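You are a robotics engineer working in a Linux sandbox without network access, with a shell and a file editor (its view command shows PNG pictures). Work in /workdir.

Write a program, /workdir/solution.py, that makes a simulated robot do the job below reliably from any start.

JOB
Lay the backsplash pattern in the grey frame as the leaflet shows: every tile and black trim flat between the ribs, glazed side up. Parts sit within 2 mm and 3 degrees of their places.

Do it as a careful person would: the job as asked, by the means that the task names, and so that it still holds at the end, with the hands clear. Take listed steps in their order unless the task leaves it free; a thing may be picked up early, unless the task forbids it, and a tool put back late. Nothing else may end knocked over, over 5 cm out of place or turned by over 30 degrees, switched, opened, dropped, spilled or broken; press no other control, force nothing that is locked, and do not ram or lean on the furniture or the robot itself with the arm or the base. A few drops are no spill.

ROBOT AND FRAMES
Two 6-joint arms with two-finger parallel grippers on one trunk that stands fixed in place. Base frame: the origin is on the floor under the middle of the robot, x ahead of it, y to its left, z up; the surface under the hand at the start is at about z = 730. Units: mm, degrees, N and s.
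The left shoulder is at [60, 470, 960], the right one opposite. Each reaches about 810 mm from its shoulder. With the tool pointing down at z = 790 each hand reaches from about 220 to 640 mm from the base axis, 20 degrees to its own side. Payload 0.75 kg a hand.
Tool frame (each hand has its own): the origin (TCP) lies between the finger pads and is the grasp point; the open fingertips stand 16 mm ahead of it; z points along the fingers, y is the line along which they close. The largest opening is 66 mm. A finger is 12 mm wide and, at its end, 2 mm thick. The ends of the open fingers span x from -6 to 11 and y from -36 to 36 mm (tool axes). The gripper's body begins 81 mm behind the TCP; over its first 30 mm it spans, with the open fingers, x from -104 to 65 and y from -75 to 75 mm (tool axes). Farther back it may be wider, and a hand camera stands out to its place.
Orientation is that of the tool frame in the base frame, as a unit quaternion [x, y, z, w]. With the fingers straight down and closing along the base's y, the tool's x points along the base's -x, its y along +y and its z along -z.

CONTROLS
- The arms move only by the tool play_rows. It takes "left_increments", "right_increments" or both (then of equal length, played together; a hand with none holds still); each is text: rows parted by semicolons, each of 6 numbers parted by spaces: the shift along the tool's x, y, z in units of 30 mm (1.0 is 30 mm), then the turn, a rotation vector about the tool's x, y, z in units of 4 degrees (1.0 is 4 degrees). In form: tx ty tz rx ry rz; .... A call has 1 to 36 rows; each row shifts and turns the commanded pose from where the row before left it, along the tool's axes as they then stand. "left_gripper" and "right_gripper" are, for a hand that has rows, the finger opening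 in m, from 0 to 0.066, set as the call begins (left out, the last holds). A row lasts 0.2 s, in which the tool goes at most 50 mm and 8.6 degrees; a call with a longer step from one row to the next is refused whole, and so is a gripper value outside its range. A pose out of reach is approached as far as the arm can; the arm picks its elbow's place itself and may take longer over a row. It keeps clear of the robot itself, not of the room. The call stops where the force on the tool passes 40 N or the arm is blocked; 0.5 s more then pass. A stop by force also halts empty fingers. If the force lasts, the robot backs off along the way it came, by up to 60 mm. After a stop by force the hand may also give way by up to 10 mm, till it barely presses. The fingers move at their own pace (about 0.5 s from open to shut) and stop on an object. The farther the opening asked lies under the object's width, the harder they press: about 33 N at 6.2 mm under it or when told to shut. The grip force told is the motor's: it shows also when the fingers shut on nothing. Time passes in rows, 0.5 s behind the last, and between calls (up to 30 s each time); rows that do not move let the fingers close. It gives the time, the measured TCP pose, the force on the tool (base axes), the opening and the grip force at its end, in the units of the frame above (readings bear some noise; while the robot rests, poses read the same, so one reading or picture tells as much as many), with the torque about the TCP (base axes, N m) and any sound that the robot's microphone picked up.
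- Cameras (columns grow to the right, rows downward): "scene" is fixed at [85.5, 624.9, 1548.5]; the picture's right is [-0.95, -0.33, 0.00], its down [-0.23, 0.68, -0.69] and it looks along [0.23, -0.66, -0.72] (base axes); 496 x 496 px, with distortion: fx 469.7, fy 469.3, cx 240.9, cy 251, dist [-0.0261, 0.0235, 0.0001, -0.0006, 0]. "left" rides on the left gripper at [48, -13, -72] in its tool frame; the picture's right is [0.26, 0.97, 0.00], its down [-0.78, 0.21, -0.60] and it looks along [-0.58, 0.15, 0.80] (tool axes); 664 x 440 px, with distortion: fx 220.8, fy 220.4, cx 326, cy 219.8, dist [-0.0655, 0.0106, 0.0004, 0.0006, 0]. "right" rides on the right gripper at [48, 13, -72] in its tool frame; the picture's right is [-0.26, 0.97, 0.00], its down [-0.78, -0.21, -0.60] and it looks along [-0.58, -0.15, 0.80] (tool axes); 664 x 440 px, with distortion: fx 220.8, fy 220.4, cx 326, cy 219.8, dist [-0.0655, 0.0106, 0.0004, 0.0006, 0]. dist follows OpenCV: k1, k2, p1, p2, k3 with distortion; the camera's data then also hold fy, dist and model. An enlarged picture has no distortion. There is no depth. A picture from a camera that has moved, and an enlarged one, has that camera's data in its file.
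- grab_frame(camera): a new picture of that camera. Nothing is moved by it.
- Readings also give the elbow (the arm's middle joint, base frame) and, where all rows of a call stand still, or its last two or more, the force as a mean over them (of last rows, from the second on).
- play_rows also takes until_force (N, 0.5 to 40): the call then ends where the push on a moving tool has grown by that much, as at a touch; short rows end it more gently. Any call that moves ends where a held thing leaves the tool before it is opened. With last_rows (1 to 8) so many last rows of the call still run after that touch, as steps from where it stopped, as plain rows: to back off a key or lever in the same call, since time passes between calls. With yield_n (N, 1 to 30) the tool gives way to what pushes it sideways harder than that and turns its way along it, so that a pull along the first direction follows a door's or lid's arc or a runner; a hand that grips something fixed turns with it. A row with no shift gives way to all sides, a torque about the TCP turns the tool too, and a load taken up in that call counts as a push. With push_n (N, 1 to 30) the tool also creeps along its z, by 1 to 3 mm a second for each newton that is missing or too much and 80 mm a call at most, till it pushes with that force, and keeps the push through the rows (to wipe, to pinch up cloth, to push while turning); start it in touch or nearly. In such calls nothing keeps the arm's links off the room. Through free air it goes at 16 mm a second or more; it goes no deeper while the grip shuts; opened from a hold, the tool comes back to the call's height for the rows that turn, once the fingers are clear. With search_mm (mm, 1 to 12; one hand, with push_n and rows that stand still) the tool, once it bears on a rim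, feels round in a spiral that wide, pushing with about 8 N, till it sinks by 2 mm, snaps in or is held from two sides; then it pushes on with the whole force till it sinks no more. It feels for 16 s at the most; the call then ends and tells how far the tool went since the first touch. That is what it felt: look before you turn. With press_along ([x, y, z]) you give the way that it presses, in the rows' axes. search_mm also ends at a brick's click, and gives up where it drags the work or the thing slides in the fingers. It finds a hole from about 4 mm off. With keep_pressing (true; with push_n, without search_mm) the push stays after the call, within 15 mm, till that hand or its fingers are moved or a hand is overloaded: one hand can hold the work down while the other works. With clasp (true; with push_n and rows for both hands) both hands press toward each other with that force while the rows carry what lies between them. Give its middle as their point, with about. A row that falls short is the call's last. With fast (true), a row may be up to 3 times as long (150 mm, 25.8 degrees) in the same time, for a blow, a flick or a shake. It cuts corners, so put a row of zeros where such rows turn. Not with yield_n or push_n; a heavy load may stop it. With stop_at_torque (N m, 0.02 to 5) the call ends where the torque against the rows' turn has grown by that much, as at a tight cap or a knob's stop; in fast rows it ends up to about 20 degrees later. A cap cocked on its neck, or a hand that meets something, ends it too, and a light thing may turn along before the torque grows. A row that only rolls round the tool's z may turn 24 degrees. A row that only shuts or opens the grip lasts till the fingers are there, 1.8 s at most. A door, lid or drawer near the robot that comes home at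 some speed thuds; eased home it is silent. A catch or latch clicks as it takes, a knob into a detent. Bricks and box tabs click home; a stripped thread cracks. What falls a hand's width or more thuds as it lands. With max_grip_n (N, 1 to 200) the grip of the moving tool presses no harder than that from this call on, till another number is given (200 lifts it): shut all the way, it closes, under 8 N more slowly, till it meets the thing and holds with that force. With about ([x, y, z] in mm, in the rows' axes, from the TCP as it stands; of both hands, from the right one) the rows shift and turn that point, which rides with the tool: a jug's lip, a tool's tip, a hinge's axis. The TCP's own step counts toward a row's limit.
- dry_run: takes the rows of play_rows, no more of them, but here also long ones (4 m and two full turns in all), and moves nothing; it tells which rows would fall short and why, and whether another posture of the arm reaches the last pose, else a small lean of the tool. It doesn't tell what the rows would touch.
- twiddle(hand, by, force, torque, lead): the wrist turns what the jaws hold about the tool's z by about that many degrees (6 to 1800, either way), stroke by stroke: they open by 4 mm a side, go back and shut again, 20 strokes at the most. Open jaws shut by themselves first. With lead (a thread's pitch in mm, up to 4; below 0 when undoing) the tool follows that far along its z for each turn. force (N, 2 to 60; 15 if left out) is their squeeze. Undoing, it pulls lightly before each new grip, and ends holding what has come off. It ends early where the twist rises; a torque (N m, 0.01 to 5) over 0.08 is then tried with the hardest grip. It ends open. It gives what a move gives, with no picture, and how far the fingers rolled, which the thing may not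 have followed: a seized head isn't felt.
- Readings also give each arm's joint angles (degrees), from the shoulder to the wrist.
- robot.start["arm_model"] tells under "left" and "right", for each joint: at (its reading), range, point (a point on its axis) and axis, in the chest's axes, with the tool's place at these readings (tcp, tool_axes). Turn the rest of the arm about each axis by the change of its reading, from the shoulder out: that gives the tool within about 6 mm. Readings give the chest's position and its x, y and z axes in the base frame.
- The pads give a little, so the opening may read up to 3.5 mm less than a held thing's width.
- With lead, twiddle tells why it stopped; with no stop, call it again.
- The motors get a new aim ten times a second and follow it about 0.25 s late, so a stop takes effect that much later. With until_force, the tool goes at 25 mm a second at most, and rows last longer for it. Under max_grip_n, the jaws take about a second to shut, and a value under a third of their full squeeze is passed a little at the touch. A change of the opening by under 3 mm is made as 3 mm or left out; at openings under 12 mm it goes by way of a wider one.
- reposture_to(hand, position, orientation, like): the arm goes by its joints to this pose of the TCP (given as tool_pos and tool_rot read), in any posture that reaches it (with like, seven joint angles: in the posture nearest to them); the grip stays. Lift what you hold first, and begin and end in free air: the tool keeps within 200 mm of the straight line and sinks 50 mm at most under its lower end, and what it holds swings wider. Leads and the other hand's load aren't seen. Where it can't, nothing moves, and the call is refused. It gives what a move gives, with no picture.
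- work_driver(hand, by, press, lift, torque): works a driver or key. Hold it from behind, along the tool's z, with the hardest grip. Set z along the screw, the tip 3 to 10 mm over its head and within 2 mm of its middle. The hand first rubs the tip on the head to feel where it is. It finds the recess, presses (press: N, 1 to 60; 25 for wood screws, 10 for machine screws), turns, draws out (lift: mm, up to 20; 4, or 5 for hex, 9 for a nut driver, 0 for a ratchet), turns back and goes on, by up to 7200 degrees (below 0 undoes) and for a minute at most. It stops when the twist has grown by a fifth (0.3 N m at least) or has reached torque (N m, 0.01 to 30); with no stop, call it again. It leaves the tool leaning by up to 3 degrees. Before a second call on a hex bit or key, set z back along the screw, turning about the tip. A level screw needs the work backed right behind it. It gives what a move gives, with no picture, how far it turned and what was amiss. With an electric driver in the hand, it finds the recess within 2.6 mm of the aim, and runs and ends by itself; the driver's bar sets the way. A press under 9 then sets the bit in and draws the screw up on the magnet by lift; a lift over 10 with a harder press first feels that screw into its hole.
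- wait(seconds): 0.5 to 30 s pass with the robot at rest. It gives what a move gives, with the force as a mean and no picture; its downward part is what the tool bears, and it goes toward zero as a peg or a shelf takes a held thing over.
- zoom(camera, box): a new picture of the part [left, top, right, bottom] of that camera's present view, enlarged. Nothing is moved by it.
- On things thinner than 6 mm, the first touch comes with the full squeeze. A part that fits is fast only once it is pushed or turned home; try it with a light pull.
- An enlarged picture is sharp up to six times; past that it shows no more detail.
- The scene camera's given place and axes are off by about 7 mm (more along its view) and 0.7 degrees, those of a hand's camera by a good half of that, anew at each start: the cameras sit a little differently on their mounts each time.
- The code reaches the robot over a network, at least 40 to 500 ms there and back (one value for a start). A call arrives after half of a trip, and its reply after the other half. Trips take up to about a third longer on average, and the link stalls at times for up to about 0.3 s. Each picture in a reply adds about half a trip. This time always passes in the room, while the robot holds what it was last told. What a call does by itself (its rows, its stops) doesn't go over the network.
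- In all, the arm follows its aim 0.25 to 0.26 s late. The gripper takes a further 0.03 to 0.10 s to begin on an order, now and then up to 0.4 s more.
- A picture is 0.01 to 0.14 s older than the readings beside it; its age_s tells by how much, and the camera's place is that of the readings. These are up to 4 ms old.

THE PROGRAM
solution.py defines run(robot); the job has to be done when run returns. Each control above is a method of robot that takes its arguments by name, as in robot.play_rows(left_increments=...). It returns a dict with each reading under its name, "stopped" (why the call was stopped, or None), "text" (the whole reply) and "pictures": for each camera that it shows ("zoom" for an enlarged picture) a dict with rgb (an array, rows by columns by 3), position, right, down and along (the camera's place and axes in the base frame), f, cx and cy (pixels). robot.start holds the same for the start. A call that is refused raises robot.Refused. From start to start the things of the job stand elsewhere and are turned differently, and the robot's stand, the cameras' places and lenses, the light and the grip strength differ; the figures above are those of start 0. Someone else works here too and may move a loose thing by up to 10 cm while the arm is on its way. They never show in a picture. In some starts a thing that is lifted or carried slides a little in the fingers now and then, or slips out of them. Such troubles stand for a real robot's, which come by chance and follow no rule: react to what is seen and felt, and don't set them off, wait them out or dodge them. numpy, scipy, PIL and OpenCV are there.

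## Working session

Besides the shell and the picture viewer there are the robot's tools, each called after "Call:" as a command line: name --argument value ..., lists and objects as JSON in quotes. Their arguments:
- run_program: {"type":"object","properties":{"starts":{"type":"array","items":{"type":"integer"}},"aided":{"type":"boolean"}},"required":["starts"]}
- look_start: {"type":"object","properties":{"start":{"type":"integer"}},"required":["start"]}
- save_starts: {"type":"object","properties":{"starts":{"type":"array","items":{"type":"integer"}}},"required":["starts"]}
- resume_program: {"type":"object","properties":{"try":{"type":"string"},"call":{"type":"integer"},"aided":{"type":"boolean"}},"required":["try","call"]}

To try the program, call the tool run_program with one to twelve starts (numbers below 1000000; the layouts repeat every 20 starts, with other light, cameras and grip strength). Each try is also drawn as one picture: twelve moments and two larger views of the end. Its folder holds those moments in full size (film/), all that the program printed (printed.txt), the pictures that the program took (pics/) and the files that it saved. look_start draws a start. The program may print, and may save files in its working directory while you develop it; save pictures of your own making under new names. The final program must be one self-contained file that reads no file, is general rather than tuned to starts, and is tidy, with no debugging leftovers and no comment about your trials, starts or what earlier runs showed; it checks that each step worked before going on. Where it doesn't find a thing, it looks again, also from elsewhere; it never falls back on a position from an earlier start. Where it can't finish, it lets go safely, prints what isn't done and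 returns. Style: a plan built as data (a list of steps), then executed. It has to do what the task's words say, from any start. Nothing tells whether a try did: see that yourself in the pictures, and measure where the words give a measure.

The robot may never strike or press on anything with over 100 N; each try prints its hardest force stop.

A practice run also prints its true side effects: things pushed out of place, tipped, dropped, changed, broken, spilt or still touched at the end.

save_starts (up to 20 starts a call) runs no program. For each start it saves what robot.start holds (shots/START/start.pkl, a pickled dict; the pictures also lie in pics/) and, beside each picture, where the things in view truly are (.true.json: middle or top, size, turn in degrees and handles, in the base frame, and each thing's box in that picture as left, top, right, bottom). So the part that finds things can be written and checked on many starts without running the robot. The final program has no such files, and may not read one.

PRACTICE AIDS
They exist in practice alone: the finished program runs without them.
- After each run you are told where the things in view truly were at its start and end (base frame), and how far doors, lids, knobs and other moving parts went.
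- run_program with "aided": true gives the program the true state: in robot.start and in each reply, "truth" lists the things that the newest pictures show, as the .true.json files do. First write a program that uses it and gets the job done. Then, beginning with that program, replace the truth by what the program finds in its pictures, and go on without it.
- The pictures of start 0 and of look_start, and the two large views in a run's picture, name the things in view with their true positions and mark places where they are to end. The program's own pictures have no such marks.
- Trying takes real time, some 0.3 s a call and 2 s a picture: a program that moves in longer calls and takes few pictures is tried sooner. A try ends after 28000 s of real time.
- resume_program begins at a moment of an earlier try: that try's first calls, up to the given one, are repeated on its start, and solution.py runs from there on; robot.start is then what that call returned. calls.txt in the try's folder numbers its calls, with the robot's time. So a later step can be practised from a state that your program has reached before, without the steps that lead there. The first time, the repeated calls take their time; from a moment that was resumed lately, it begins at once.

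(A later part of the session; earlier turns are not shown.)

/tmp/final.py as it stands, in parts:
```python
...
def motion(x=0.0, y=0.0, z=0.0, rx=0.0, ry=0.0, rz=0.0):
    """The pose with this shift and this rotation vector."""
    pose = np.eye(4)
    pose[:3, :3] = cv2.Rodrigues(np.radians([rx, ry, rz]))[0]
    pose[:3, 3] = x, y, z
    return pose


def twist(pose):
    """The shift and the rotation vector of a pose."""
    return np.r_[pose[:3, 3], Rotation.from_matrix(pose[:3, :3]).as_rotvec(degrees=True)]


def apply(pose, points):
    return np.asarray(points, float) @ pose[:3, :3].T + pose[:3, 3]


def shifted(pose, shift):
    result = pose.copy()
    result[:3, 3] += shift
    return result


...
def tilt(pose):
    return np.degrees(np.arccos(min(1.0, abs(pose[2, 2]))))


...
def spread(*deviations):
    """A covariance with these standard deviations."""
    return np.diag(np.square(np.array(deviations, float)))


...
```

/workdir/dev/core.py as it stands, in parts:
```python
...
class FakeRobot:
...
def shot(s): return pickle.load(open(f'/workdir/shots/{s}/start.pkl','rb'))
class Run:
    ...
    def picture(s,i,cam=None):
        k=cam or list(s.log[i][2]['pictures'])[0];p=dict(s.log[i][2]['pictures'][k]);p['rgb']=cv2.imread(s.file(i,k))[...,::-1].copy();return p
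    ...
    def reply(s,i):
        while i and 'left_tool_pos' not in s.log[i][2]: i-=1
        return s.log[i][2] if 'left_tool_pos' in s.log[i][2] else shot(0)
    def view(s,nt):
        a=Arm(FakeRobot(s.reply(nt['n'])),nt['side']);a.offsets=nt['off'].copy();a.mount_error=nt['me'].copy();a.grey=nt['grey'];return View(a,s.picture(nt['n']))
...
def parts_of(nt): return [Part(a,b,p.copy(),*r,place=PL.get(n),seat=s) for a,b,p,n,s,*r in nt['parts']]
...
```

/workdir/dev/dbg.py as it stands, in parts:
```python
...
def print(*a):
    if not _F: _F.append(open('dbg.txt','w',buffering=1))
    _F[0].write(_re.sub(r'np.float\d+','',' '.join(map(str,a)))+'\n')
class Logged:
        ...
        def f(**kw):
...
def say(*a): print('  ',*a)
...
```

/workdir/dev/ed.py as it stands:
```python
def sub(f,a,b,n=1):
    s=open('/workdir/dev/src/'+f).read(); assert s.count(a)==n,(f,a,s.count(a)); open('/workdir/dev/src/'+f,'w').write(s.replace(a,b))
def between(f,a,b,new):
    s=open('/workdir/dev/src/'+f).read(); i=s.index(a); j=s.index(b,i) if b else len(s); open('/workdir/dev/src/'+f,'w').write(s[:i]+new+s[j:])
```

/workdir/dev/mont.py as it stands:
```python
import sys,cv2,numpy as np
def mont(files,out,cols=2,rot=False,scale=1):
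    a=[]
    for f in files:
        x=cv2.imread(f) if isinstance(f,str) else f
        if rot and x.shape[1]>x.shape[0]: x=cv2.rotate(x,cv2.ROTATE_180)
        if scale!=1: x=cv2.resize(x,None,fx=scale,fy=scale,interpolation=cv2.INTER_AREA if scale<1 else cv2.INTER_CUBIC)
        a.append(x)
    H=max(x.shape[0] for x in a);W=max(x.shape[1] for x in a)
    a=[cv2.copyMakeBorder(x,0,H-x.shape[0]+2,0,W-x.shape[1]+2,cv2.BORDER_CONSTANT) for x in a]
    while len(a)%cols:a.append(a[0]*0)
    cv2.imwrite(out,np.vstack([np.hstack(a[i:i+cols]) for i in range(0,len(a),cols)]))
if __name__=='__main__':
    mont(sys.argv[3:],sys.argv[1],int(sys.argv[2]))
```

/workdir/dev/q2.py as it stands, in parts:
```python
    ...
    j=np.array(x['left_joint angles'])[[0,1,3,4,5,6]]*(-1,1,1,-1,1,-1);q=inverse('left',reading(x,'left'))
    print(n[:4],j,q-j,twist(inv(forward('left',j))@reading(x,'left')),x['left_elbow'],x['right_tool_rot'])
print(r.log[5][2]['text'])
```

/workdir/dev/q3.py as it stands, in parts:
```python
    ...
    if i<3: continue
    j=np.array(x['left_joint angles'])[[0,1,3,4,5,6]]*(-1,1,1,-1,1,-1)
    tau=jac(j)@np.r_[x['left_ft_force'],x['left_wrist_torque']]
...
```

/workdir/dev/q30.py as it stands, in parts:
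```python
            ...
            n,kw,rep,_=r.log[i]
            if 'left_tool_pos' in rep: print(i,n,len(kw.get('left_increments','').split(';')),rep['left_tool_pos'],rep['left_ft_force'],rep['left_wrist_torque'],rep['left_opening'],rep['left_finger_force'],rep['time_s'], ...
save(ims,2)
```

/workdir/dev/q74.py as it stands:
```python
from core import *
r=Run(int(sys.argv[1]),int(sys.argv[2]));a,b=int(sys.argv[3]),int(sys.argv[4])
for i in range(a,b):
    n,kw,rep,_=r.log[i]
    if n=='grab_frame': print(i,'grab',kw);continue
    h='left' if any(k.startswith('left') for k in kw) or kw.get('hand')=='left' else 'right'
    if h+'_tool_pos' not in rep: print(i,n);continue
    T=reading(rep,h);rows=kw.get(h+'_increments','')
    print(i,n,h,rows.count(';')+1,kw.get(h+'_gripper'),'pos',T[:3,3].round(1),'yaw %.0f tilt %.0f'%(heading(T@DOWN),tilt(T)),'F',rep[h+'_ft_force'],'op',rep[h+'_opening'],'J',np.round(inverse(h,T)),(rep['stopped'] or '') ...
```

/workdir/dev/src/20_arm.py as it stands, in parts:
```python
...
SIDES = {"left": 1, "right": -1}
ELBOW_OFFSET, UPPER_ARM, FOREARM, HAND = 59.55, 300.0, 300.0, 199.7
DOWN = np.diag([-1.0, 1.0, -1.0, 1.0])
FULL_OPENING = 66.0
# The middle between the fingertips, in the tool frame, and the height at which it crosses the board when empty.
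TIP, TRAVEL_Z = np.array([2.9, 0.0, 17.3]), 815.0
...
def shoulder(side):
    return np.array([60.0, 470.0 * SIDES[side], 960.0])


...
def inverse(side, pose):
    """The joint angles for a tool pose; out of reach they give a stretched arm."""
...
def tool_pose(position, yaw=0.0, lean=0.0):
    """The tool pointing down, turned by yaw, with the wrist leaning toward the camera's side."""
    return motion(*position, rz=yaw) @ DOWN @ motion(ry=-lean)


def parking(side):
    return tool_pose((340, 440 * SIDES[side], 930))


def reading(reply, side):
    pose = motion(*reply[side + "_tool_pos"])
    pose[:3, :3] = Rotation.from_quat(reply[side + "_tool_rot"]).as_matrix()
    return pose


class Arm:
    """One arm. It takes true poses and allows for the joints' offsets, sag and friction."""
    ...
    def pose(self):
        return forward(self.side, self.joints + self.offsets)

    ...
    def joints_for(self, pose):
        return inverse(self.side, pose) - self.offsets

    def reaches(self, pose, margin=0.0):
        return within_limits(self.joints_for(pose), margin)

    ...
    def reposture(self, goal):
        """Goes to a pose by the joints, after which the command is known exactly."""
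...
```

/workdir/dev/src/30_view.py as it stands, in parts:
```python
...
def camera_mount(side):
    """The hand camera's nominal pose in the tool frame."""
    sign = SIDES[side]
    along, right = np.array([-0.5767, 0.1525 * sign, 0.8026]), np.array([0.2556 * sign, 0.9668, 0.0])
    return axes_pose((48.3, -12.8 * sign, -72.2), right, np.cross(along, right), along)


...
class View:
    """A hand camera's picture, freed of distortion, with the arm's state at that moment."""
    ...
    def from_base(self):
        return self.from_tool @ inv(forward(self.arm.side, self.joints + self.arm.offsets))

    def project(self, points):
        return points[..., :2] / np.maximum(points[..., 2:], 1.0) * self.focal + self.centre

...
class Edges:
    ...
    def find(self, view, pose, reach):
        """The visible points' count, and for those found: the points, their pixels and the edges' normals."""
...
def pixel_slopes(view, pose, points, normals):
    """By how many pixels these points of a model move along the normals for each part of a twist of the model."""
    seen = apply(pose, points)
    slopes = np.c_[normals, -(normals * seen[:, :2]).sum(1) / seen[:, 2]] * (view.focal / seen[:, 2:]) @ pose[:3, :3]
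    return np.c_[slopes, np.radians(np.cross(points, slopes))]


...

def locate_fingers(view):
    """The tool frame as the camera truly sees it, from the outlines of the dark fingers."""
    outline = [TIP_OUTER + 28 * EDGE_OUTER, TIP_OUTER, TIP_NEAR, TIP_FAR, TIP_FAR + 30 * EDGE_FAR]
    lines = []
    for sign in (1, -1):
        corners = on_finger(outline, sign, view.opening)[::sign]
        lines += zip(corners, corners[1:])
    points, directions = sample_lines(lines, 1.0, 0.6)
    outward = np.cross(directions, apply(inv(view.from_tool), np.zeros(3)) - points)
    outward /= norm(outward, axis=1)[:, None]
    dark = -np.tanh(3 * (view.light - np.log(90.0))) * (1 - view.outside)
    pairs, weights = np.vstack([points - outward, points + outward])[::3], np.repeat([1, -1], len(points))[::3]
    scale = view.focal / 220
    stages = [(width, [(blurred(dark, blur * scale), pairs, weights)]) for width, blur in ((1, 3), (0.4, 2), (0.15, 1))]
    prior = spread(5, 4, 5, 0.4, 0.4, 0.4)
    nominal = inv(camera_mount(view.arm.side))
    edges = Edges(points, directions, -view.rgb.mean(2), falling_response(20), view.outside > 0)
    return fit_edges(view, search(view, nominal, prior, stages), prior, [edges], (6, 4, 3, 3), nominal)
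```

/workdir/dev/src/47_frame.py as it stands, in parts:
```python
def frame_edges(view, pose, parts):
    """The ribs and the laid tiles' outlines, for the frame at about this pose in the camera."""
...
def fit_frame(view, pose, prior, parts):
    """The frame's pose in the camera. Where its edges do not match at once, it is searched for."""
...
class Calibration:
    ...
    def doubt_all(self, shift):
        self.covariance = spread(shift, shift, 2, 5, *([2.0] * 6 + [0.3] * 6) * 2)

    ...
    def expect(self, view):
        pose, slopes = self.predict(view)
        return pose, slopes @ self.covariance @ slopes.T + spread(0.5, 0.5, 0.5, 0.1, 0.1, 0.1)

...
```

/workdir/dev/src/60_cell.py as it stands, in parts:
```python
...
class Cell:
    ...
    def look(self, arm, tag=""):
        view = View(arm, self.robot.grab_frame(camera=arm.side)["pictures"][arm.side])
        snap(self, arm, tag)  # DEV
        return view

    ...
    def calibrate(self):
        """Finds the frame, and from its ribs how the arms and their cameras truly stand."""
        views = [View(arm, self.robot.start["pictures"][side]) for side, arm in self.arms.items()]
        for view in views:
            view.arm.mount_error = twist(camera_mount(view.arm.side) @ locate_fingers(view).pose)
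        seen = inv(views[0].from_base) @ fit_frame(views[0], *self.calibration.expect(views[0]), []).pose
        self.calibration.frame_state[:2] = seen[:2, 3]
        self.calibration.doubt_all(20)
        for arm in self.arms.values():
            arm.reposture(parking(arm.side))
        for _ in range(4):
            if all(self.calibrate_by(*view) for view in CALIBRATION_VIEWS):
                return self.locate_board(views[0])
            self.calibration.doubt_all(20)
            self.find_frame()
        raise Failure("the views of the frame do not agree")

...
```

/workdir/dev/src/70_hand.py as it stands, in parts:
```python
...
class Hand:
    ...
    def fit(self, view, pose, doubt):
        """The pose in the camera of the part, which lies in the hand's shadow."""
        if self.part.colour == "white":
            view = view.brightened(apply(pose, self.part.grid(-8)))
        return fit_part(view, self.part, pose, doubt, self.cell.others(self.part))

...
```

```bash
cd /workdir/dev; python3 - <<'E'
from ed import *
sub('30_view.py','''def locate_fingers(view):
    """The tool frame as the camera truly sees it, from the outlines of the dark fingers."""''','''def locate_fingers(view, level):
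    """The tool frame as the camera truly sees it, from the outlines of the fingers, which are darker than the level."""''')
sub('30_view.py','np.log(90.0)','np.log(level)')
E
cat > q94.py <<'E'
from core import *
import re
L=(70,100,140)
def show(tag,side,vs):
    fs=[[locate_fingers(v,l) for l in L] for v in vs]
    T=np.array([[twist(camera_mount(side)@f.pose) for f in g] for g in fs]);S=np.array([[f.support for f in g] for g in fs])
    m=T.reshape(-1,6)[S.argmax()];e=norm((T-m)[...,:3],axis=-1)
    if e.max()>0.8 or S.max()<0.93: print(tag,side,e.ravel().round(1),S.ravel())
for n,s in ((28,200),(34,200),(34,386),(38,2037),(37,2037)):
    r=Run(n,s);side='right';a=Arm(FakeRobot(r.log[0][2]),side)
    show((n,s),side,[View(a,r.picture(0,side))]+[r.view(nt) for nt in [x for x in r.notes if x['side']==side][:5]])
for d in sorted(glob.glob('/workdir/shots/*')):
    st=pickle.load(open(d+'/start.pkl','rb'))
    for side in SIDES: show(d[15:],side,[View(Arm(FakeRobot(st),side),st['pictures'][side])])
E
time python3 q94.py
```

```text
(28, 200) right [8.1 0.1 0.1 8.2 0.1 0.1 8.2 0.1 0.1 8.1 0.1 0.1 8.1 0.2 0.2 8.2 0.  0. ] [0.85 0.99 0.99 0.8  0.91 0.91 0.9  0.99 0.99 0.89 0.95 0.95 0.79 0.87 0.87 0.91 1.   1.  ]
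(34, 200) right [8.2 0.1 0.1 8.2 0.1 0.1 8.3 0.  0.  8.2 0.  0.  8.1 0.1 0.1 8.3 8.3 0.1] [0.85 0.99 0.99 0.81 0.9  0.9  0.91 0.99 0.99 0.89 0.96 0.96 0.79 0.86 0.86 0.86 0.86 0.88]
(34, 386) right [8.9 0.2 0.2 8.8 0.1 0.1 0.  0.  0.  8.8 0.  0.  8.7 0.2 0.2 8.9 0.3 0.3] [0.81 0.99 0.99 0.83 0.95 0.95 1.   1.   1.   0.9  0.98 0.98 0.79 0.97 0.97 0.81 0.92 0.92]
(38, 2037) right [ 8.9  0.   0.   9.   0.1  0.1 20.3  0.1  0.1  8.9  0.1  0.1  8.8  0.2  0.2  9.   9.   0.1] [0.9  1.   1.   0.9  1.   1.   0.83 1.   1.   0.88 1.   1.   0.83 0.92 0.92 0.83 0.83 0.87]
(37, 2037) right [ 8.9  0.   0.   9.   0.   0.  20.3  0.   0.   9.   0.1  0.1 20.3  0.2  0.2  8.9  0.1  0.1] [0.9  1.   1.   0.9  1.   1.   0.83 1.   1.   0.9  0.99 0.99 0.83 1.   1.   0.9  0.99 0.99]
19 right [0. 9. 9.] [0.88 0.88 0.88]
301 right [0. 0. 0.] [0.88 0.88 0.88]
305 left [ 0.   0.  14.3] [0.97 0.97 0.75]
309 right [7.5 7.5 0. ] [0.88 0.88 0.89]
314 right [0. 0. 0.] [0.84 0.84 0.84]
321 left [0. 0. 0.] [0.91 0.91 0.91]
324 right [0. 0. 0.] [0.81 0.81 0.81]
332 left [8.4 0.  0. ] [0.84 0.99 0.99]
333 left [0. 0. 0.] [0.9 0.9 0.9]
339 right [0. 0. 0.] [0.86 0.86 0.86]
344 right [0. 0. 0.] [0.72 0.73 0.72]
346 left [0. 0. 0.] [0.92 0.92 0.92]
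353 right [8.1 0.  0. ] [0.86 0.98 0.98]
359 right [0. 0. 0.] [0.92 0.92 0.92]
364 right [0. 0. 0.] [0.85 0.85 0.85]
367 right [0. 0. 0.] [0.92 0.92 0.92]
369 left [0. 0. 0.] [0.91 0.91 0.91]
379 right [0. 0. 0.] [0.92 0.92 0.92]
384 right [0. 0. 0.] [0.83 0.83 0.83]
386 right [8.7 0.  0. ] [0.81 0.99 0.99]
388 left [ 0.   0.  14.7] [0.98 0.98 0.45]
393 left [0. 0. 0.] [0.9 0.9 0.9]
397 left [0. 0. 0.] [0.88 0.88 0.88]
6 right [7.7 0.  0. ] [0.88 0.99 0.99]
real	1m12.188s
user	1m3.740s
sys	0m6.496s
```

```bash
cd /workdir/dev; python3 - <<'E'
from ed import *
sub('30_view.py','''def locate_fingers(view, level):''','''def locate_fingers(view, level):''')
between('60_cell.py','''        views = [View(arm, self.robot.start["pictures"][side])''','''        for _ in range(4):
            if all(''','''        views = [View(arm, self.robot.start["pictures"][side]) for side, arm in self.arms.items()]
        for arm, at_start in zip(self.arms.values(), views):
            arm.reposture(parking(arm.side))
            fits = [locate_fingers(view, level) for view in (at_start, self.look(arm)) for level in (85, 125)]
            arm.mount_error = twist(camera_mount(arm.side) @ max(fits, key=lambda fit: fit.support).pose)
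            say("fingers", arm.mount_error, [round(fit.support, 2) for fit in fits])  # DEV
        seen = inv(views[0].from_base) @ fit_frame(views[0], *self.calibration.expect(views[0]), []).pose
        self.calibration.frame_state[:2] = seen[:2, 3]
        self.calibration.doubt_all(20)
''')
E
cat > q95.py <<'E'
import sys,pickle,glob,numpy as np
np.set_printoptions(precision=2,suppress=True,linewidth=200)
for a in sys.argv[1:]:
    f,s=a.split(':');log,notes=pickle.load(open(f'/workdir/runs/{f}/log.pkl','rb'))
    ns=[n for n in notes if n['side']==s];last=None;print(a)
    for n in ns:
        if last is None or np.linalg.norm((n['me']-last)[:3])>0.3: print(n['n'],n['tag'],n['me'],n['frame'][:3,3]);last=n['me']
E
python3 q95.py 038_start2034:right 038_start2051:right 038_start2046:right
```

```text
038_start2034:right
11 at [-2.39 -2.82  8.15 -0.18 -0.27  0.01] [509.8   37.61 753.87]
27 at [-2.87 -2.72  8.37  0.03 -0.81  0.01] [511.59  39.38 751.46]
54 landed [-3.28 -2.92  8.5  -0.06 -0.72 -0.02] [509.63  39.65 752.44]
162 pick [-3.61 -2.84  8.89 -0.09 -0.62 -0.02] [508.7   38.98 752.32]
370 landed [-3.82 -2.95  9.21 -0.08 -0.5  -0.03] [508.14  38.42 752.29]
380 at [-3.9  -3.19  9.49 -0.07 -0.41 -0.03] [507.77  38.29 752.48]
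489 at [-4.21 -3.28  9.82 -0.03 -0.39 -0.03] [507.65  39.74 752.9 ]
515 lifted [-4.44 -3.3  10.1  -0.01 -0.34 -0.03] [507.96  39.07 752.86]
564 at [-4.52 -3.22 10.39 -0.05 -0.34 -0.02] [507.83  38.89 752.84]
1746 at [-4.59 -3.5  10.47 -0.06 -0.2  -0.02] [508.66  38.93 753.3 ]
038_start2051:right
11 at [-6.12 -4.09  4.94 -0.09 -0.13 -0.26] [460.73  90.18 754.61]
29 at [-6.47 -4.02  5.11  0.   -0.42 -0.19] [460.16  89.92 752.63]
46 landed [-6.82 -4.09  5.31  0.14 -0.24 -0.19] [459.85  89.55 751.21]
69 landed [-7.05 -4.33  5.47  0.18 -0.13 -0.2 ] [459.87  87.82 750.31]
103 at [-7.18 -4.6   5.58  0.12 -0.14 -0.21] [460.1   88.47 749.68]
159 pick [-7.48 -4.71  5.77  0.09 -0.14 -0.21] [456.92  89.47 751.81]
526 landed [-7.7  -4.62  5.95  0.03 -0.03 -0.21] [456.04  88.86 751.88]
704 at [-7.86 -4.78  6.21 -0.02 -0.   -0.21] [455.9   88.97 752.69]
038_start2046:right
11 at [ 0.76  0.65 -4.48 -0.27  0.15 -0.12] [410.53 -62.49 753.82]
74 seated [ 0.5   0.48 -4.44 -0.31  0.18 -0.14] [411.36 -62.07 754.08]
488 shove [ 0.4   0.53 -4.12 -0.37  0.23 -0.14] [409.75 -61.87 752.31]
690 at [ 0.32  0.55 -3.8  -0.4   0.27 -0.14] [410.39 -61.97 754.03]
```

```bash
cd /workdir/dev; cat > q96.py <<'E'
from core import *
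for a in sys.argv[1:]:
    n,s,side=a.split(':');r=Run(int(n),int(s));res=[]
    for nt in [x for x in r.notes if x['side']==side and x['n']<200][:14]:
        v=r.view(nt);parts=parts_of(nt);prior=spread(4,4,4,1,1,1)
        fit=fit_frame(v,v.from_base@nt['frame'],prior,parts)
        if fit.support<0.8 or fit.agreeing<250: continue
        e=frame_edges(v,fit.pose,parts)[0];_,P,U,N=e.find(v,fit.pose,3);X=apply(fit.pose,P);u=v.project(X)
        miss=((u-U)*N).sum(1);w=1/(1+(miss/0.5)**2)
        rad=(u-v.centre);J=np.c_[pixel_slopes(v,fit.pose,P,N),(rad*N).sum(1)/100,N]
        H=(J.T*w)@J+np.diag([0]*7+[1e3,1e3]);x=-np.linalg.solve(H,(J.T*w)@miss);res.append((x[6],np.sqrt(inv(H)[6,6])*0.4))
    res=np.array(res);w=res[:,1]**-2;print(a,'f err %%: %.2f'%((res[:,0]*w).sum()/w.sum()),res[:,0],r.notes[0]['me'][:3]*0)
E
python3 q96.py 38:2034:right 38:2034:left 38:2051:right 38:2046:right 38:2042:right 38:2037:left 38:2020:right
```

```text
38:2034:right f err %: 0.02 [ 0.05  0.29 -0.06 -1.68 -0.38] [ 0. -0.  0.]
38:2034:left f err %: 0.31 [ 0.24  0.04  0.48  0.39 -4.4   1.01  1.33  0.25] [ 0. -0.  0.]
38:2051:right f err %: 0.11 [ 0.04  0.32 -0.   -0.58  0.2 ] [-0. -0. -0.]
38:2046:right f err %: 0.09 [ 0.09  0.18  0.14 -1.39 -0.48] [ 0.  0. -0.]
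38:2042:right f err %: 0.23 [0.25 0.26 0.19] [-0.  0. -0.]
38:2037:left f err %: 0.19 [ 0.4   0.    0.12  0.3  -5.48  0.91 -0.81] [ 0.  0. -0.]
38:2020:right f err %: 0.07 [ 0.13  0.27  0.37 -1.74 -0.75] [ 0.  0. -0.]
```

```bash
cd /workdir/dev; python3 - <<'E'
from ed import *
sub('47_frame.py','*([2.0] * 6 + [0.3] * 6) * 2)','*([2.0] * 6 + [0.1] * 3 + [0.3] * 3) * 2)')
E
sed -n '/STEP far trim/,$p' ../runs/038_start2049/dbg.txt | cut -c1-260 | grep -v "locate" | head -50; python3 q74.py 038 2049 645 679 | cut -c1-200
```

```text
   STEP far trim lay left 0/0/-30/6.5 call 620 (array([ 1, -1]), 18, -90, (111.64999999999999))
   frame left 1087 1090 moved [-0.36 -0.07  0.16 -0.14 -0.25  0.09]
   frame left 425 434 moved [-0.48  0.79 -0.06  0.27 -0.16  0.15]
   part 182 183 moved [-0.19 -0.33  0.12 -0.    0.04 -0.01] 5.0
   frame left 303 305 moved [ 0.17  0.48 -0.12  0.08 -0.14  0.05]
   part 181 181 moved [-0.12  0.33  0.15  0.    0.04  0.07] 5.0
   grasp miss [ 0.81  1.02  0.67 -0.14 -0.12  0.18]
   held 50 50 moved [-0.    0.11 -0.02 -0.   -0.18  0.27] 13.7
   held 49 50 moved [-0.    0.   -0.02 -0.01 -0.04  0.01] 13.7
   frame left 161 165 moved [ 0.69 -0.25  1.12 -0.01 -0.16  0.02]
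   gap above [111.93   2.73  10.35]
   frame left 82 83 moved [ 0.2   0.05 -0.08 -0.01 -0.   -0.02]
   gap landed [111.63   4.07   3.48] [0.27 0.13 0.11] [ 0.06 -1.46  0.01  0.41 -0.59 -0.59]
   gap across [111.86  -0.17   2.03] [-111.37   -6.94    7.06   18.65    1.43    0.45] [-0.32 -3.37  0.97  0.05 -0.44 -0.14]
   frame left 246 247 moved [ 0.44 -0.53  0.76 -0.02  0.09 -0.03]
   frame left 182 182 moved [ 0.33  0.85 -0.08  0.02  0.04  0.03]
   SEAT far trim [111.07   2.81   8.35] [-110.99   -2.05    4.56   -0.01    1.36    0.27] [0.67 0.48 0.35 0.17 0.17 0.2 ] 
   STEP far trim shove left -38/0/171.5/11.0 call 648 -115.2374554100976
   frame left 249 270 moved [ 0.68 -0.13  1.17 -0.04 -0.1  -0.02]
   grasp miss [ 0.28  1.78 -0.4  -0.07 -0.44 -0.32]
   shoved [-3.15 -2.03 -1.37] [-0.46 -1.72  0.99 -0.84 -0.9   1.04]
   [stopped] stopped in row 25 (left hand): the force on the tool passed its limit at 40 N (the readings are from after the stop); the commanded pose is now the measured one
   [stopped] stopped in row 12 (left hand): the arm was blocked; the commanded pose is now the measured one
   [stopped] stopped in row 16 (left hand): the arm was blocked; the commanded pose is now the measured one
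far trim: the left arm stopped on its way: stopped in row 16 (left hand): the arm was blocked; the commanded pose is now the measured one
   frame left 1341 1350 moved [-2.71  0.63 -1.5  -0.01  0.02  0.38]
   [stopped] stopped in row 6 (left hand): the force on the tool passed its limit at 40 N (the readings are from after the stop); the commanded pose is now the measured one
   [stopped] stopped in row 16 (left hand): the arm was blocked; the commanded pose is now the measured one
   [stopped] stopped in row 5 (left hand): the force on the tool passed its limit at 40 N (the readings are from after the stop); the commanded pose is now the measured one
Could not lay the far trim: the left arm stopped on its way: stopped in row 5 (left hand): the force on the tool passed its limit at 40 N (the readings are from after the stop); the commanded pose is now the measured one. Not done: lay the far trim, lay the le
calls 679 real s 1544 robot s 1151.1
645 play_rows left 21 0.066 pos [590.4 164.6 892.3] yaw -3 tilt 16 F [15.1, -10.4, -0.9] op 66.1 J [-34.  52.  40.  12.  77. -33.]   []
646 grab {'camera': 'left'}
647 play_rows left 12 0.066 pos [531.7 156.6 872.5] yaw -7 tilt 52 F [6.2, -6.1, -4.1] op 66.1 J [ -45.   32.   97.   77.   35. -102.]   []
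648 grab {'camera': 'left'}
649 play_rows left 26 0.0 pos [603.9 332.1 814.6] yaw 87 tilt 34 F [2.1, 0.5, 2.0] op 0.0 J [ -3.  53.  59. -35.  73. -77.]   []
650 grab {'camera': 'left'}
651 play_rows left 6 None pos [599.1 331.1 781.3] yaw 87 tilt 34 F [-2.8, 0.8, 2.1] op 0.0 J [ -3.  56.  60. -37.  70. -74.]   []
652 play_rows left 23 None pos [603.6 226.2 776.3] yaw 87 tilt 33 F [-11.0, 3.3, 2.7] op 0.0 J [-14.  61.  51. -36.  67. -86.]   []
653 play_rows left 9 None pos [603.2 213.4 776.1] yaw 88 tilt 34 F [-10.0, 3.9, 4.2] op 0.0 J [-15.  61.  50. -36.  67. -88.]   []
654 play_rows left 6 None pos [604.5 221.5 810.3] yaw 88 tilt 33 F [13.0, -3.5, -4.5] op 0.0 J [-14.  58.  50. -35.  70. -90.]   []
655 play_rows left 25 0.066 pos [568.9  59.  923.7] yaw -12 tilt 26 F [23.7, -22.8, 9.5] op 65.7 J [-44.  62.  17.  18.  81. -33.] stopped in row 25 (left hand): the force on the tool passed its limit
656 play_rows left 1 None pos [561.1  66.1 922.9] yaw -13 tilt 24 F [14.8, -14.5, 2.2] op 65.7 J [-44.  63.  16.  18.  86. -32.]   []
657 reposture_to left 1 None pos [560.  68. 930.] yaw -12 tilt 24 F [0.2, -0.3, 0.5] op 65.7 J [-44.  63.  14.  18.  87. -32.]   []
658 play_rows left 18 None pos [529.6 127.2 895.3] yaw -10 tilt 14 F [2.0, -2.1, 4.0] op 65.7 J [-41.  65.  13.  14. 104. -28.] stopped in row 12 (left hand): the arm was blocked; the commanded pose i
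659 play_rows left 2 None pos [521.8 134.3 913.2] yaw -10 tilt 15 F [2.5, -2.5, -2.5] op 65.7 J [-41.  64.  13.  15. 108. -27.]   []
660 reposture_to left 1 None pos [523.2 130.7 912.5] yaw -10 tilt 15 F [-0.6, 0.5, -4.4] op 65.7 J [-41.  63.  15.  14. 106. -28.]   []
661 play_rows left 16 None pos [521.2 139.4 885. ] yaw -9 tilt 16 F [0.4, 1.9, -2.2] op 65.7 J [-40.  65.  16.  14. 107. -28.] stopped in row 16 (left hand): the arm was blocked; the commanded pose is
662 play_rows left 1 None pos [523.2 138.5 893.9] yaw -9 tilt 15 F [0.0, -0.6, -5.0] op 65.7 J [-40.  65.  14.  14. 107. -28.]   []
663 play_rows left 1 0.024 pos [523.9 138.1 900. ] yaw -9 tilt 15 F [0.1, -1.3, -3.6] op 23.6 J [-40.  66.  12.  14. 108. -28.]   []
664 play_rows left 3 None pos [519.  144.4 961. ] yaw -9 tilt 14 F [-0.7, -0.1, -5.5] op 23.6 J [-40.  59.  13.  15. 111. -27.]   []
665 play_rows left 2 None pos [ 507.8  154.4 1008.9] yaw -8 tilt 14 F [20.4, -17.7, 14.0] op 23.6 J [-40.  54.  13.  16. 115. -26.]   []
666 reposture_to left 1 None pos [510.9 150.7 988.1] yaw -8 tilt 15 F [1.2, -1.6, 0.9] op 23.6 J [-40.  57.  13.  15. 114. -27.]   []
667 play_rows left 10 0.066 pos [435.4  57.1 946.1] yaw -2 tilt 12 F [22.2, -27.5, 7.0] op 66.1 J [-51.  59.  17.  11. 110. -46.]   []
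668 grab {'camera': 'left'}
669 play_rows left 10 0.066 pos [443.8  65.4 922.8] yaw -5 tilt 15 F [9.6, -10.1, 4.3] op 66.1 J [-51.  63.  14.  13. 112. -42.] stopped in row 6 (left hand): the force on the tool passed its limit at
670 play_rows left 2 None pos [436.9  70.8 961.7] yaw -5 tilt 15 F [14.1, -17.8, 3.5] op 66.1 J [-51.  58.  15.  14. 114. -42.]   []
671 reposture_to left 1 None pos [437.3  70.1 943.6] yaw -5 tilt 15 F [-1.9, 0.8, -4.2] op 66.1 J [-51.  62.  12.  14. 115. -42.]   []
672 play_rows left 16 None pos [436.4  76.6 900.3] yaw -4 tilt 19 F [2.7, -3.1, 2.0] op 66.1 J [-51.  65.  14.  14. 115. -42.] stopped in row 16 (left hand): the arm was blocked; the commanded pose is
673 play_rows left 2 None pos [429.9  84.9 922.9] yaw -4 tilt 20 F [9.9, -10.4, -0.4] op 66.1 J [-51.  64.  12.  14. 120. -41.]   []
674 reposture_to left 1 None pos [430.7  83.5 923.1] yaw -4 tilt 20 F [3.3, -2.7, 1.2] op 66.1 J [-51.  64.  11.  14. 119. -42.]   []
675 play_rows left 16 None pos [426.6  85.9 888.1] yaw -4 tilt 23 F [-1.8, 0.8, -5.0] op 66.1 J [-51.  66.  16.  13. 117. -42.] stopped in row 5 (left hand): the force on the tool passed its limit at 
676 play_rows left 1 None pos [423.7  89.3 912.3] yaw -3 tilt 23 F [-1.0, 0.2, -2.8] op 66.1 J [-51.  65.  12.  14. 121. -41.]   []
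677 reposture_to left 1 None pos [423.6  90.  909.1] yaw -3 tilt 23 F [2.2, -1.9, -3.3] op 66.1 J [-51.  66.  11.  14. 122. -42.]   []
678 play_rows left 16 None pos [332.6 448.4 937.2] yaw -3 tilt 3 F [4.8, -1.1, 0.5] op 66.1 J [ -6. -11. 126.   3.  65.  -5.]   []
```

```bash
cd /workdir/dev; cat > q97.py <<'E'
from core import *
r=Run(38,2049)
for i in range(653,679):
    n,kw,rep,_=r.log[i]
    if 'left_joint angles' in rep: print(i,n,rep['left_joint angles'],rep['left_elbow'],rep['left_tool_pos'])
i=655;T=reading(r.reply(654),'left');kw=r.log[i][1]
for row in kw['left_increments'].split(';'):
    T=T@motion(*np.array(row.split(),float)*[30,30,30,4,4,4]);w=T[:3,3]-HAND*T[:3,2]-shoulder('left');print(T[:3,3],round(tilt(T)),round(norm(w)),inverse('left',T).round())
E
python3 q97.py
cat > q98.py <<'E'
import pickle,glob,numpy as np
for f in sorted(glob.glob('/workdir/runs/03[4-8]_start*')+glob.glob('/workdir/runs/028_start*')):
    try: log,notes=pickle.load(open(f+'/log.pkl','rb'))
    except: continue
    for s in ('left','right'):
        e=[(l[2][s+'_joint angles'][3],i) for i,l in enumerate(log) if s+'_joint angles' in l[2]]
        if min(e)[0]<26: print(f[-14:],s,min(e),sum(x<26 for x,_ in e))
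E
python3 q98.py
```

```text
653 play_rows [14.9, 61.4, 0.0, 49.9, 36.2, 66.9, 87.9] [341.9, 394.8, 1050.9] [603.2, 213.4, 776.1]
654 play_rows [14.2, 57.6, 0.0, 50.4, 35.0, 69.7, 89.9] [336.9, 400.0, 1070.0] [604.5, 221.5, 810.3]
655 play_rows [44.3, 67.8, 0.0, 5.7, -17.7, 87.1, 31.4] [275.0, 259.9, 1018.0] [568.9, 59.0, 923.7]
656 play_rows [44.3, 65.9, 0.0, 9.1, -17.7, 89.0, 30.9] [273.0, 261.9, 1028.0] [561.1, 66.1, 922.9]
657 reposture_to [44.3, 64.3, 0.0, 11.0, -17.8, 88.8, 31.1] [272.2, 262.9, 1037.0] [560.0, 68.0, 930.0]
658 play_rows [40.9, 66.8, 0.0, 10.6, -14.4, 105.8, 28.0] [285.9, 273.9, 1024.0] [529.6, 127.2, 895.3]
659 play_rows [41.0, 65.1, 0.0, 10.7, -15.2, 109.3, 27.0] [284.1, 275.1, 1031.9] [521.8, 134.3, 913.2]
660 reposture_to [41.0, 65.8, 0.0, 9.3, -14.6, 109.0, 27.5] [285.0, 275.0, 1029.1] [523.2, 130.7, 912.5]
661 play_rows [40.3, 68.3, 0.0, 9.8, -14.1, 109.7, 27.4] [289.0, 276.2, 1015.9] [521.2, 139.4, 885.0]
662 play_rows [40.3, 67.1, 0.0, 10.4, -14.3, 109.2, 27.7] [289.0, 276.0, 1022.0] [523.2, 138.5, 893.9]
663 play_rows [40.3, 66.5, 0.0, 10.5, -14.3, 109.2, 27.5] [288.1, 277.1, 1025.1] [523.9, 138.1, 900.0]
664 play_rows [40.3, 60.8, 0.0, 9.7, -15.1, 112.6, 26.7] [282.0, 282.0, 1053.9] [519.0, 144.4, 961.0]
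665 play_rows [40.3, 57.0, 0.0, 7.5, -16.0, 117.3, 25.4] [277.1, 286.0, 1073.0] [507.8, 154.4, 1008.9]
666 reposture_to [40.3, 58.2, 0.0, 9.4, -15.5, 115.5, 26.3] [278.0, 285.0, 1067.1] [510.9, 150.7, 988.1]
667 play_rows [51.5, 63.2, 0.0, 7.4, -11.6, 115.0, 45.0] [244.1, 240.3, 1042.0] [435.4, 57.1, 946.1]
669 play_rows [51.0, 64.7, 0.0, 9.6, -13.7, 113.8, 41.5] [247.0, 240.1, 1034.1] [443.8, 65.4, 922.8]
670 play_rows [51.2, 61.4, 0.0, 8.4, -14.3, 117.2, 41.1] [243.1, 241.9, 1050.9] [436.9, 70.8, 961.7]
671 reposture_to [51.1, 62.7, 0.0, 9.5, -13.8, 116.4, 41.5] [243.9, 241.0, 1044.0] [437.3, 70.1, 943.6]
672 play_rows [50.8, 67.2, 0.0, 9.8, -13.9, 116.9, 41.4] [250.0, 237.8, 1020.9] [436.4, 76.6, 900.3]
673 play_rows [50.8, 65.3, 0.0, 9.5, -14.5, 120.7, 40.4] [247.8, 239.9, 1030.9] [429.9, 84.9, 922.9]
674 reposture_to [50.8, 64.8, 0.0, 10.2, -14.3, 119.9, 41.4] [248.2, 240.0, 1033.8] [430.7, 83.5, 923.1]
675 play_rows [50.8, 69.0, 0.0, 9.5, -13.7, 120.5, 41.3] [250.9, 237.1, 1012.2] [426.6, 85.9, 888.1]
676 play_rows [50.8, 66.0, 0.0, 10.7, -14.1, 122.1, 41.1] [249.0, 239.1, 1027.0] [423.7, 89.3, 912.3]
677 reposture_to [50.8, 66.0, 0.0, 11.4, -14.1, 121.8, 41.5] [249.1, 239.1, 1028.0] [423.6, 90.0, 909.1]
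678 play_rows [6.4, -10.6, 0.0, 126.1, -2.9, 64.9, 4.6] [63.0, 469.9, 1265.9] [332.6, 448.4, 937.2]
[608.39 222.29 822.49] 33 573 [-14.  57.  49. -34.  71. -92.]
[608.39 222.29 822.49] 33 573 [-14.  57.  49. -34.  71. -92.]
[608.39 222.29 822.49] 33 573 [-14.  57.  49. -34.  71. -92.]
[600.74 211.9  807.16] 29 585 [-16.  62.  41. -30.  77. -93.]
[599.36 204.29 810.37] 25 597 [-18.  66.  31. -26.  84. -93.]
[598.14 196.4  813.66] 22 607 [-20.  75.  11. -22.  95. -95.]
[588.39 191.22 816.52] 19 607 [-22.  74.  11. -19.  97. -91.]
[583.19 184.62 837.79] 15 607 [-24.  72.  11. -15.  99. -88.]
[575.69 179.19 840.5 ] 12 607 [-25.  72.  11. -12. 100. -84.]
[569.73 173.35 843.3 ] 9 607 [-27.  71.  11.  -8. 101. -81.]
[565.28 166.95 846.24] 6 607 [-29.  71.  11.  -5. 102. -77.]
[562.64 159.63 849.31] 3 607 [-31.  70.  11.  -1. 101. -73.]
[560.99 151.69 852.59] 3 607 [-33.  70.  11.   2. 101. -69.]
[560.58 142.81 856.06] 5 607 [-35.  70.  11.   5.  99. -65.]
[561.29 132.93 859.74] 8 607 [-37.  70.  11.   8.  98. -61.]
[562.97 121.99 863.61] 11 607 [-38.  69.  11.  11.  96. -57.]
[565.48 109.99 867.65] 14 607 [-40.  69.  11.  13.  93. -53.]
[568.67  96.96 871.84] 18 607 [-41.  69.  11.  15.  91. -49.]
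[571.31  83.93 873.06] 21 607 [-42.  69.  11.  17.  88. -45.]
[569.09  74.93 875.81] 24 597 [-43.  60.  31.  19.  75. -44.]
[566.64  65.85 878.39] 27 587 [-44.  55.  40.  20.  66. -42.]
[564.05  56.69 880.82] 30 577 [-45.  52.  47.  22.  59. -39.]
[564.05  56.69 880.82] 30 577 [-45.  52.  47.  22.  59. -39.]
[564.05  56.69 880.82] 30 577 [-45.  52.  47.  22.  59. -39.]
[564.05  56.69 880.82] 30 577 [-45.  52.  47.  22.  59. -39.]
s/034_start380 left (17.9, 0) 1
s/034_start399 right (6.1, 527) 1
/036_start2002 right (22.2, 895) 2
/036_start2004 left (21.9, 536) 3
/036_start2009 right (25.6, 733) 1
/037_start2026 left (24.2, 0) 1
/037_start2030 right (22.5, 774) 2
/038_start2049 left (5.7, 655) 22
```

```bash
cd /workdir/dev; python3 - <<'E'
from ed import *
sub('20_arm.py','''ELBOW_OFFSET, UPPER_ARM, FOREARM, HAND = 59.55, 300.0, 300.0, 199.7
''','''ELBOW_OFFSET, UPPER_ARM, FOREARM, HAND = 59.55, 300.0, 300.0, 199.7
# The wrist stays this near to the shoulder, since a straight elbow may flip over.
STRETCH = 600.0
''')
sub('20_arm.py','''        return inverse(self.side, pose) - self.offsets
''','''        """The joint readings for a true pose, or for one drawn toward the shoulder if the arm would overstretch."""
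        x, y, z = pose[:3, 3] - HAND * pose[:3, 2] - shoulder(self.side)
        excess = max(0.0, 1 - np.sqrt(max(STRETCH ** 2 - z ** 2, 1.0)) / np.hypot(x, y))
        return inverse(self.side, shifted(pose, (-excess * x, -excess * y, 0))) - self.offsets
''')
E
python3 - <<'E'
from core import *
a=Arm(FakeRobot(shot(0)),'left')
for x in (600,620,640,700): print(a.joints_for(tool_pose((x,300,800))),a.reaches(tool_pose((x,300,800))))
E
sed -n '/STEP far trim/,$p' ../runs/038_start2034/dbg.txt | cut -c1-220 | head -70; grep -n "found black" ../runs/038_start2034/dbg.txt | cut -c1-150
```

```text
[-17.47  54.48  52.21   0.    73.31 -17.47] True
[-16.89  60.54  40.21   0.    79.25 -16.89] True
[-16.34  67.09  27.17   0.    85.75 -16.34] False
[-14.88  67.09  27.17   0.    85.75 -14.88] False
   STEP far trim shove left -10/0/19.0/11.0 call 700 -32
   frame left 4 4 moved [-0.17 -0.03 -0.06  0.01 -0.   -0.01]
   grasp miss [-0.34  0.05 -0.27  0.34 -0.05 -0.05]
   shoved [-6.01  1.15 -5.51] [-0.77 -1.92  0.11 -0.27 -0.09 -0.21]
   frame left 1137 1151 moved [-0.76  0.38 -0.91 -0.08  0.22  0.08]
   locate long trim [((0.54), 97, 234, 0)] [-0.   -0.76  0.03  0.   -0.02 -0.9 ]
   frame left 154 154 moved [-0.37  0.52  0.71  0.27  0.27  0.01]
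   locate long trim [((0.58), 37, 195, 0)] [ 0.03 -0.18 -0.02 -0.    0.1  -1.13]
far trim: the part is not where it should be
   frame left 1487 1495 moved [ 0.12 -0.36  0.48 -0.09 -0.17  0.18]
   locate long trim [((0.92), 102, 238, 0)] [-0.61  4.07 -0.01  0.   -0.   -0.19]
   locate long trim [((0.92), 102, 238, 0)] [-0.61  4.07 -0.01  0.   -0.   -0.19]
   locate long trim [((2.61), 220, 224, 1), ((0.86), 165, 191, -1)] [ -1.95   3.41 -15.21   0.    -1.07   0.69]
   frame left 1110 1123 moved [-0.67  0.42 -0.45 -0.08  0.16 -0.  ]
   locate long trim [((2.96), 217, 221, 1), ((0.96), 121, 126, -1)] [ 0.47 -0.65  0.46  0.    0.29  0.09]
   frame left 230 230 moved [ 0.1   0.19  0.38  0.19  0.24 -0.03]
   locate long trim [((1.36), 106, 107, 1), ((1.0), 106, 106, -1)] [ 2.59  0.15 -0.06  0.    0.91 -0.49]
      found black long trim 1 [288.16  37.24 754.59   0.61  -0.62  90.38]
   survey missing {} 20
   STEP far trim shove left -10/0/19.0/11.0 call 721 -52
   frame left 3 3 moved [ 0.06  0.13 -0.07  0.01 -0.   -0.  ]
   grasp miss [-1.45 -0.26  0.89 -0.19  0.24  0.09]
   shoved [-1.65 -0.25 -1.61] [-0.29 -1.97 -0.16 -0.21 -0.01 -0.33]
   frame left 0 0 moved [ 0. -0.  0. -0.  0. -0.]
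   locate long trim [((0.39), 21, 229, 0)] [ 0.   -9.26  0.22  0.    0.04 -0.67]
   frame left 109 119 moved [-0.64 -0.15 -0.05  0.18  0.03 -0.02]
   locate long trim [((0.66), 15, 184, 0)] [-10.11 -22.32  -0.95  -0.    -0.93  26.1 ]
far trim: the part is not where it should be
   frame left 1493 1501 moved [ 0.46 -0.03  0.51 -0.05 -0.19  0.13]
   locate long trim [((1.83), 85, 128, 0)] [ 0.    0.03 -0.   -0.   -0.   -0.39]
   locate long trim [((0.94), 33, 232, 0)] [ 5.72  2.77 -1.33 -0.   -0.17  2.07]
   locate long trim [((1.96), 84, 103, 0)] [ 0.   -0.65  0.    0.    0.   -0.49]
   frame right 927 1016 moved [ 0.12 -0.05 -0.07 -0.29  0.19  0.21]
   locate long trim [((1.76), 131, 234, 0)] [-0.34 -0.67 -0.01  0.   -0.01 -0.12]
   frame right 837 908 moved [ 2.31 -1.92  1.15 -0.08 -0.11 -0.1 ]
   locate long trim [((1.56), 85, 234, 0)] [-0.31  2.04  0.05  0.   -0.    0.13]
   locate long trim [((0.78), 44, 215, 1), ((0.06), 13, 219, -1)] [ 0.   -0.16 -0.   -0.    0.   -1.68]
   locate long trim [((1.97), 112, 152, 0)] [-0.    0.37  0.   -0.    0.   -0.81]
   locate long trim [((1.93), 126, 191, 0)] [-0.    0.12 -0.   -0.   -0.    0.21]
   locate long trim [((0.89), 68, 207, 0)] [ 0.    7.29 -2.62 -0.    0.51  3.81]
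   locate long trim [((2.42), 41, 47, 0)] [-0.02 -2.34 -5.29 -0.    0.84 -3.19]
   locate long trim [((1.82), 113, 183, 0)] [-0.    0.42 -0.    0.   -0.   -0.71]
   locate long trim [((1.99), 126, 160, 0)] [-0.    0.1  -0.    0.   -0.    0.18]
   frame right 972 1034 moved [ 0.15 -0.24  0.3  -0.25  0.21  0.18]
   locate long trim [((1.77), 133, 234, 0)] [ 8.81 -0.5  -0.01  0.   -0.01 -0.14]
   frame right 846 927 moved [ 2.3  -1.75  0.68 -0.11 -0.12 -0.16]
   locate long trim [((1.57), 72, 234, 0)] [-0.01  1.2   0.03  0.   -0.    0.06]
   locate long trim [((0.01), 3, 238, 1), ((0.97), 62, 238, -1)] [ 0.01  2.   -0.01  0.   -0.   -3.48]
   locate long trim [((2.48), 11, 11, 0)] [-0.01 -1.73  0.02  0.   -0.    0.09]
   locate long trim [((2.43), 9, 9, 0)] [ 0.    0.77  0.01 -0.   -0.    0.03]
   locate long trim [((2.93), 102, 102, 0)] [-0.    0.28 -0.   -0.    0.    0.14]
   frame right 929 1014 moved [ 0.29 -0.38  0.37 -0.18  0.23  0.18]
   locate long trim [((1.77), 133, 234, 0)] [ 1.23 -0.55 -0.01 -0.    0.01 -0.04]
   frame right 851 916 moved [ 2.58 -1.53  0.89 -0.06 -0.1  -0.18]
   locate long trim [((1.57), 87, 234, 0)] [ 0.72 -2.82  0.07 -0.    0.    0.15]
   locate long trim [((2.88), 112, 112, 0)] [ 0.    0.74  0.   -0.    0.    0.08]
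   frame right 772 841 moved [ 0.34 -0.58  0.28 -0.11  0.07  0.11]
   locate long trim [((1.77), 134, 234, 0)] [ 3.22 -0.44  0.   -0.    0.01 -0.11]
   frame right 605 677 moved [ 2.73 -1.97  0.68 -0.03 -0.08 -0.2 ]
   locate long trim [((1.79), 137, 234, 0)] [ 2.03 -1.94  0.05  0.    0.    0.09]
   locate long trim [((2.93), 102, 102, 0)] [-0.    0.36 -0.   -0.    0.    0.21]
   frame right 931 1015 moved [ 0.17 -0.1   0.1  -0.15  0.28  0.12]
   locate long trim [((1.77), 133, 234, 0)] [ 1.91 -0.57 -0.01 -0.    0.01 -0.  ]
   frame right 851 924 moved [ 2.59 -1.45  0.68 -0.07 -0.11 -0.24]
   locate long trim [((1.57), 87, 234, 0)] [ 1.43 -2.52  0.06 -0.    0.    0.08]
   locate long trim [((2.88), 113, 113, 0)] [ 0.    0.7   0.   -0.    0.    0.04]
   frame right 749 817 moved [ 0.17 -0.67  0.46 -0.12  0.1   0.11]
   locate long trim [((1.77), 134, 234, 0)] [ 1.62 -0.65  0.   -0.    0.01 -0.1 ]
   frame right 605 691 moved [ 2.71 -1.51  0.66 -0.02 -0.05 -0.24]
   locate long trim [((1.79), 137, 234, 0)] [ 1.16 -2.21  0.05 -0.    0.01  0.04]
47:      found black short trim 0 [350.03  43.39 762.     0.    -0.    90.93]
49:      found black short trim 0 [307.31   9.09 762.     0.    -0.    90.99]
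55:      found black long trim 0 [309.51  39.04 759.86  -0.08   0.1   90.79]
61:      found black long trim 0 [309.43  39.01 760.5    0.01  -0.01  90.72]
638:      found black long trim 1 [288.16  37.24 754.59   0.61  -0.62  90.38]
```

```bash
cd /workdir/dev; for d in ../runs/03[4-8]_start*; do echo -n "${d: -13} "; sed '/checkpoint 1 /q' $d/dbg.txt | grep "found black" | awk '{gsub(/[\[\]]/," "); printf "%s(%d,%d,%d,%d) ", $3,$6,$7,$8,$11}'; echo; done | grep "(" 
```

```text
/034_start200 long(252,-63,761,90) long(209,-63,761,90) short(399,-319,761,0) short(399,-273,761,0) 
/034_start202 long(293,93,761,90) long(249,94,761,90) short(441,-159,761,0) short(441,-113,761,-179) 
/034_start323 long(246,41,761,90) long(203,40,761,90) short(399,-211,761,0) short(398,-165,761,0) 
/034_start324 long(398,91,761,90) long(354,91,761,90) short(545,-161,761,-179) short(545,-115,761,179) 
/034_start332 long(296,-11,761,89) long(252,-11,761,89) short(441,-269,761,179) short(441,-223,761,179) 
/034_start343 long(246,40,761,90) long(202,39,761,90) short(397,-212,761,0) short(397,-166,761,0) 
/034_start346 long(252,-61,762,90) long(208,-62,761,90) short(418,-331,761,175) short(401,-270,761,0) 
/034_start353 long(397,39,762,90) long(354,41,761,90) short(546,-212,761,-179) short(546,-166,761,0) 
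/034_start372 long(296,-13,761,89) long(252,-13,761,89) short(439,-270,762,179) short(440,-224,761,179) 
/034_start380 short(284,-35,776,90) long(254,-63,761,89) long(210,-63,761,89) short(400,-319,761,179) 
/034_start386 long(251,-61,761,90) long(207,-62,761,90) short(417,-331,761,175) short(401,-270,761,0) 
/034_start399 long(341,-10,762,90) long(298,-15,761,90) short(489,-267,761,0) short(489,-221,762,0) 
/035_start343 long(269,43,755,90) 
036_start2000 long(252,-64,761,90) long(208,-65,761,90) short(399,-319,761,0) short(398,-273,762,0) 
036_start2001 long(351,-9,762,90) long(307,-9,762,90) short(500,-276,761,8) short(499,-220,761,0) 
036_start2002 long(292,94,761,90) long(248,94,761,90) short(440,-159,761,0) short(440,-113,761,-179) 
036_start2003 long(247,41,761,91) long(203,40,761,90) short(399,-211,761,0) short(400,-164,761,0) 
036_start2004 long(397,92,761,90) long(353,91,761,90) short(544,-162,761,0) short(544,-115,761,0) 
036_start2005 long(299,41,761,91) long(256,40,761,91) short(452,-210,761,1) short(451,-163,761,1) 
036_start2009 long(348,34,761,89) long(304,34,761,89) short(491,-224,761,179) short(492,-178,761,179) 
036_start2010 long(246,89,761,89) long(203,91,761,89) short(393,-168,761,179) short(393,-122,761,179) 
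036_start2012 long(295,-12,761,89) long(252,-12,761,89) short(440,-270,761,179) short(440,-224,761,179) 
036_start2013 long(398,40,762,90) long(355,41,761,90) short(546,-212,761,0) short(546,-166,761,0) 
037_start2020 long(251,-65,761,90) long(207,-66,761,90) short(398,-319,761,0) short(397,-273,761,0) 
037_start2022 short(291,157,762,90) short(293,27,762,90) long(249,92,761,90) long(504,-114,762,0) 
037_start2024 long(396,92,761,90) long(352,92,761,90) short(544,-161,761,0) short(544,-114,761,0) 
037_start2026 long(250,-63,761,90) long(206,-64,761,90) short(415,-332,761,175) short(398,-272,761,0) 
037_start2027 short(358,22,762,89) long(358,88,764,89) long(402,87,761,90) short(549,-168,761,179) 
037_start2028 short(244,8,762,90) long(246,41,760,90) long(201,42,762,90) short(396,-212,761,0) 
037_start2030 long(248,88,761,89) long(204,88,761,89) short(394,-170,762,0) short(394,-124,762,179) 
037_start2031 short(297,78,762,90) long(254,88,761,90) short(447,-121,761,0) long(380,-168,762,0) 
037_start2034 short(350,40,762,90) short(307,1,762,90) long(309,38,760,90) long(305,34,767,90) 
038_start2020 short(282,-33,776,90) long(253,-63,761,89) long(209,-63,761,89) short(400,-318,761,179) 
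038_start2027 long(403,87,761,89) long(360,87,761,89) short(550,-168,761,0) short(550,-122,761,179) 
038_start2034 short(350,43,762,90) short(307,9,762,90) long(309,39,759,90) long(309,39,760,90) 
038_start2037 short(348,91,762,89) long(350,38,764,89) long(390,28,762,89) short(535,-224,762,179) 
038_start2041 short(351,-9,762,90) short(307,14,762,90) long(307,-10,761,90) long(533,-223,762,-179) 
038_start2042 long(293,93,761,90) long(250,93,761,90) short(441,-160,761,0) short(441,-113,761,-179) 
038_start2043 short(279,-15,774,90) long(246,40,761,90) long(203,40,761,90) short(399,-210,761,0) 
038_start2044 long(396,92,761,90) long(353,92,761,90) short(544,-161,761,0) short(544,-115,761,0) 
038_start2045 long(300,40,761,91) long(257,40,761,91) short(453,-211,761,1) short(452,-164,761,1) 
038_start2046 long(252,-62,761,90) long(208,-63,761,90) short(417,-332,761,175) short(400,-271,761,0) 
038_start2049 long(346,34,761,89) long(303,34,761,89) short(490,-224,761,179) short(490,-178,761,179) 
038_start2051 long(300,87,761,90) long(256,87,761,90) short(450,-166,761,0) short(449,-120,761,0) 
```

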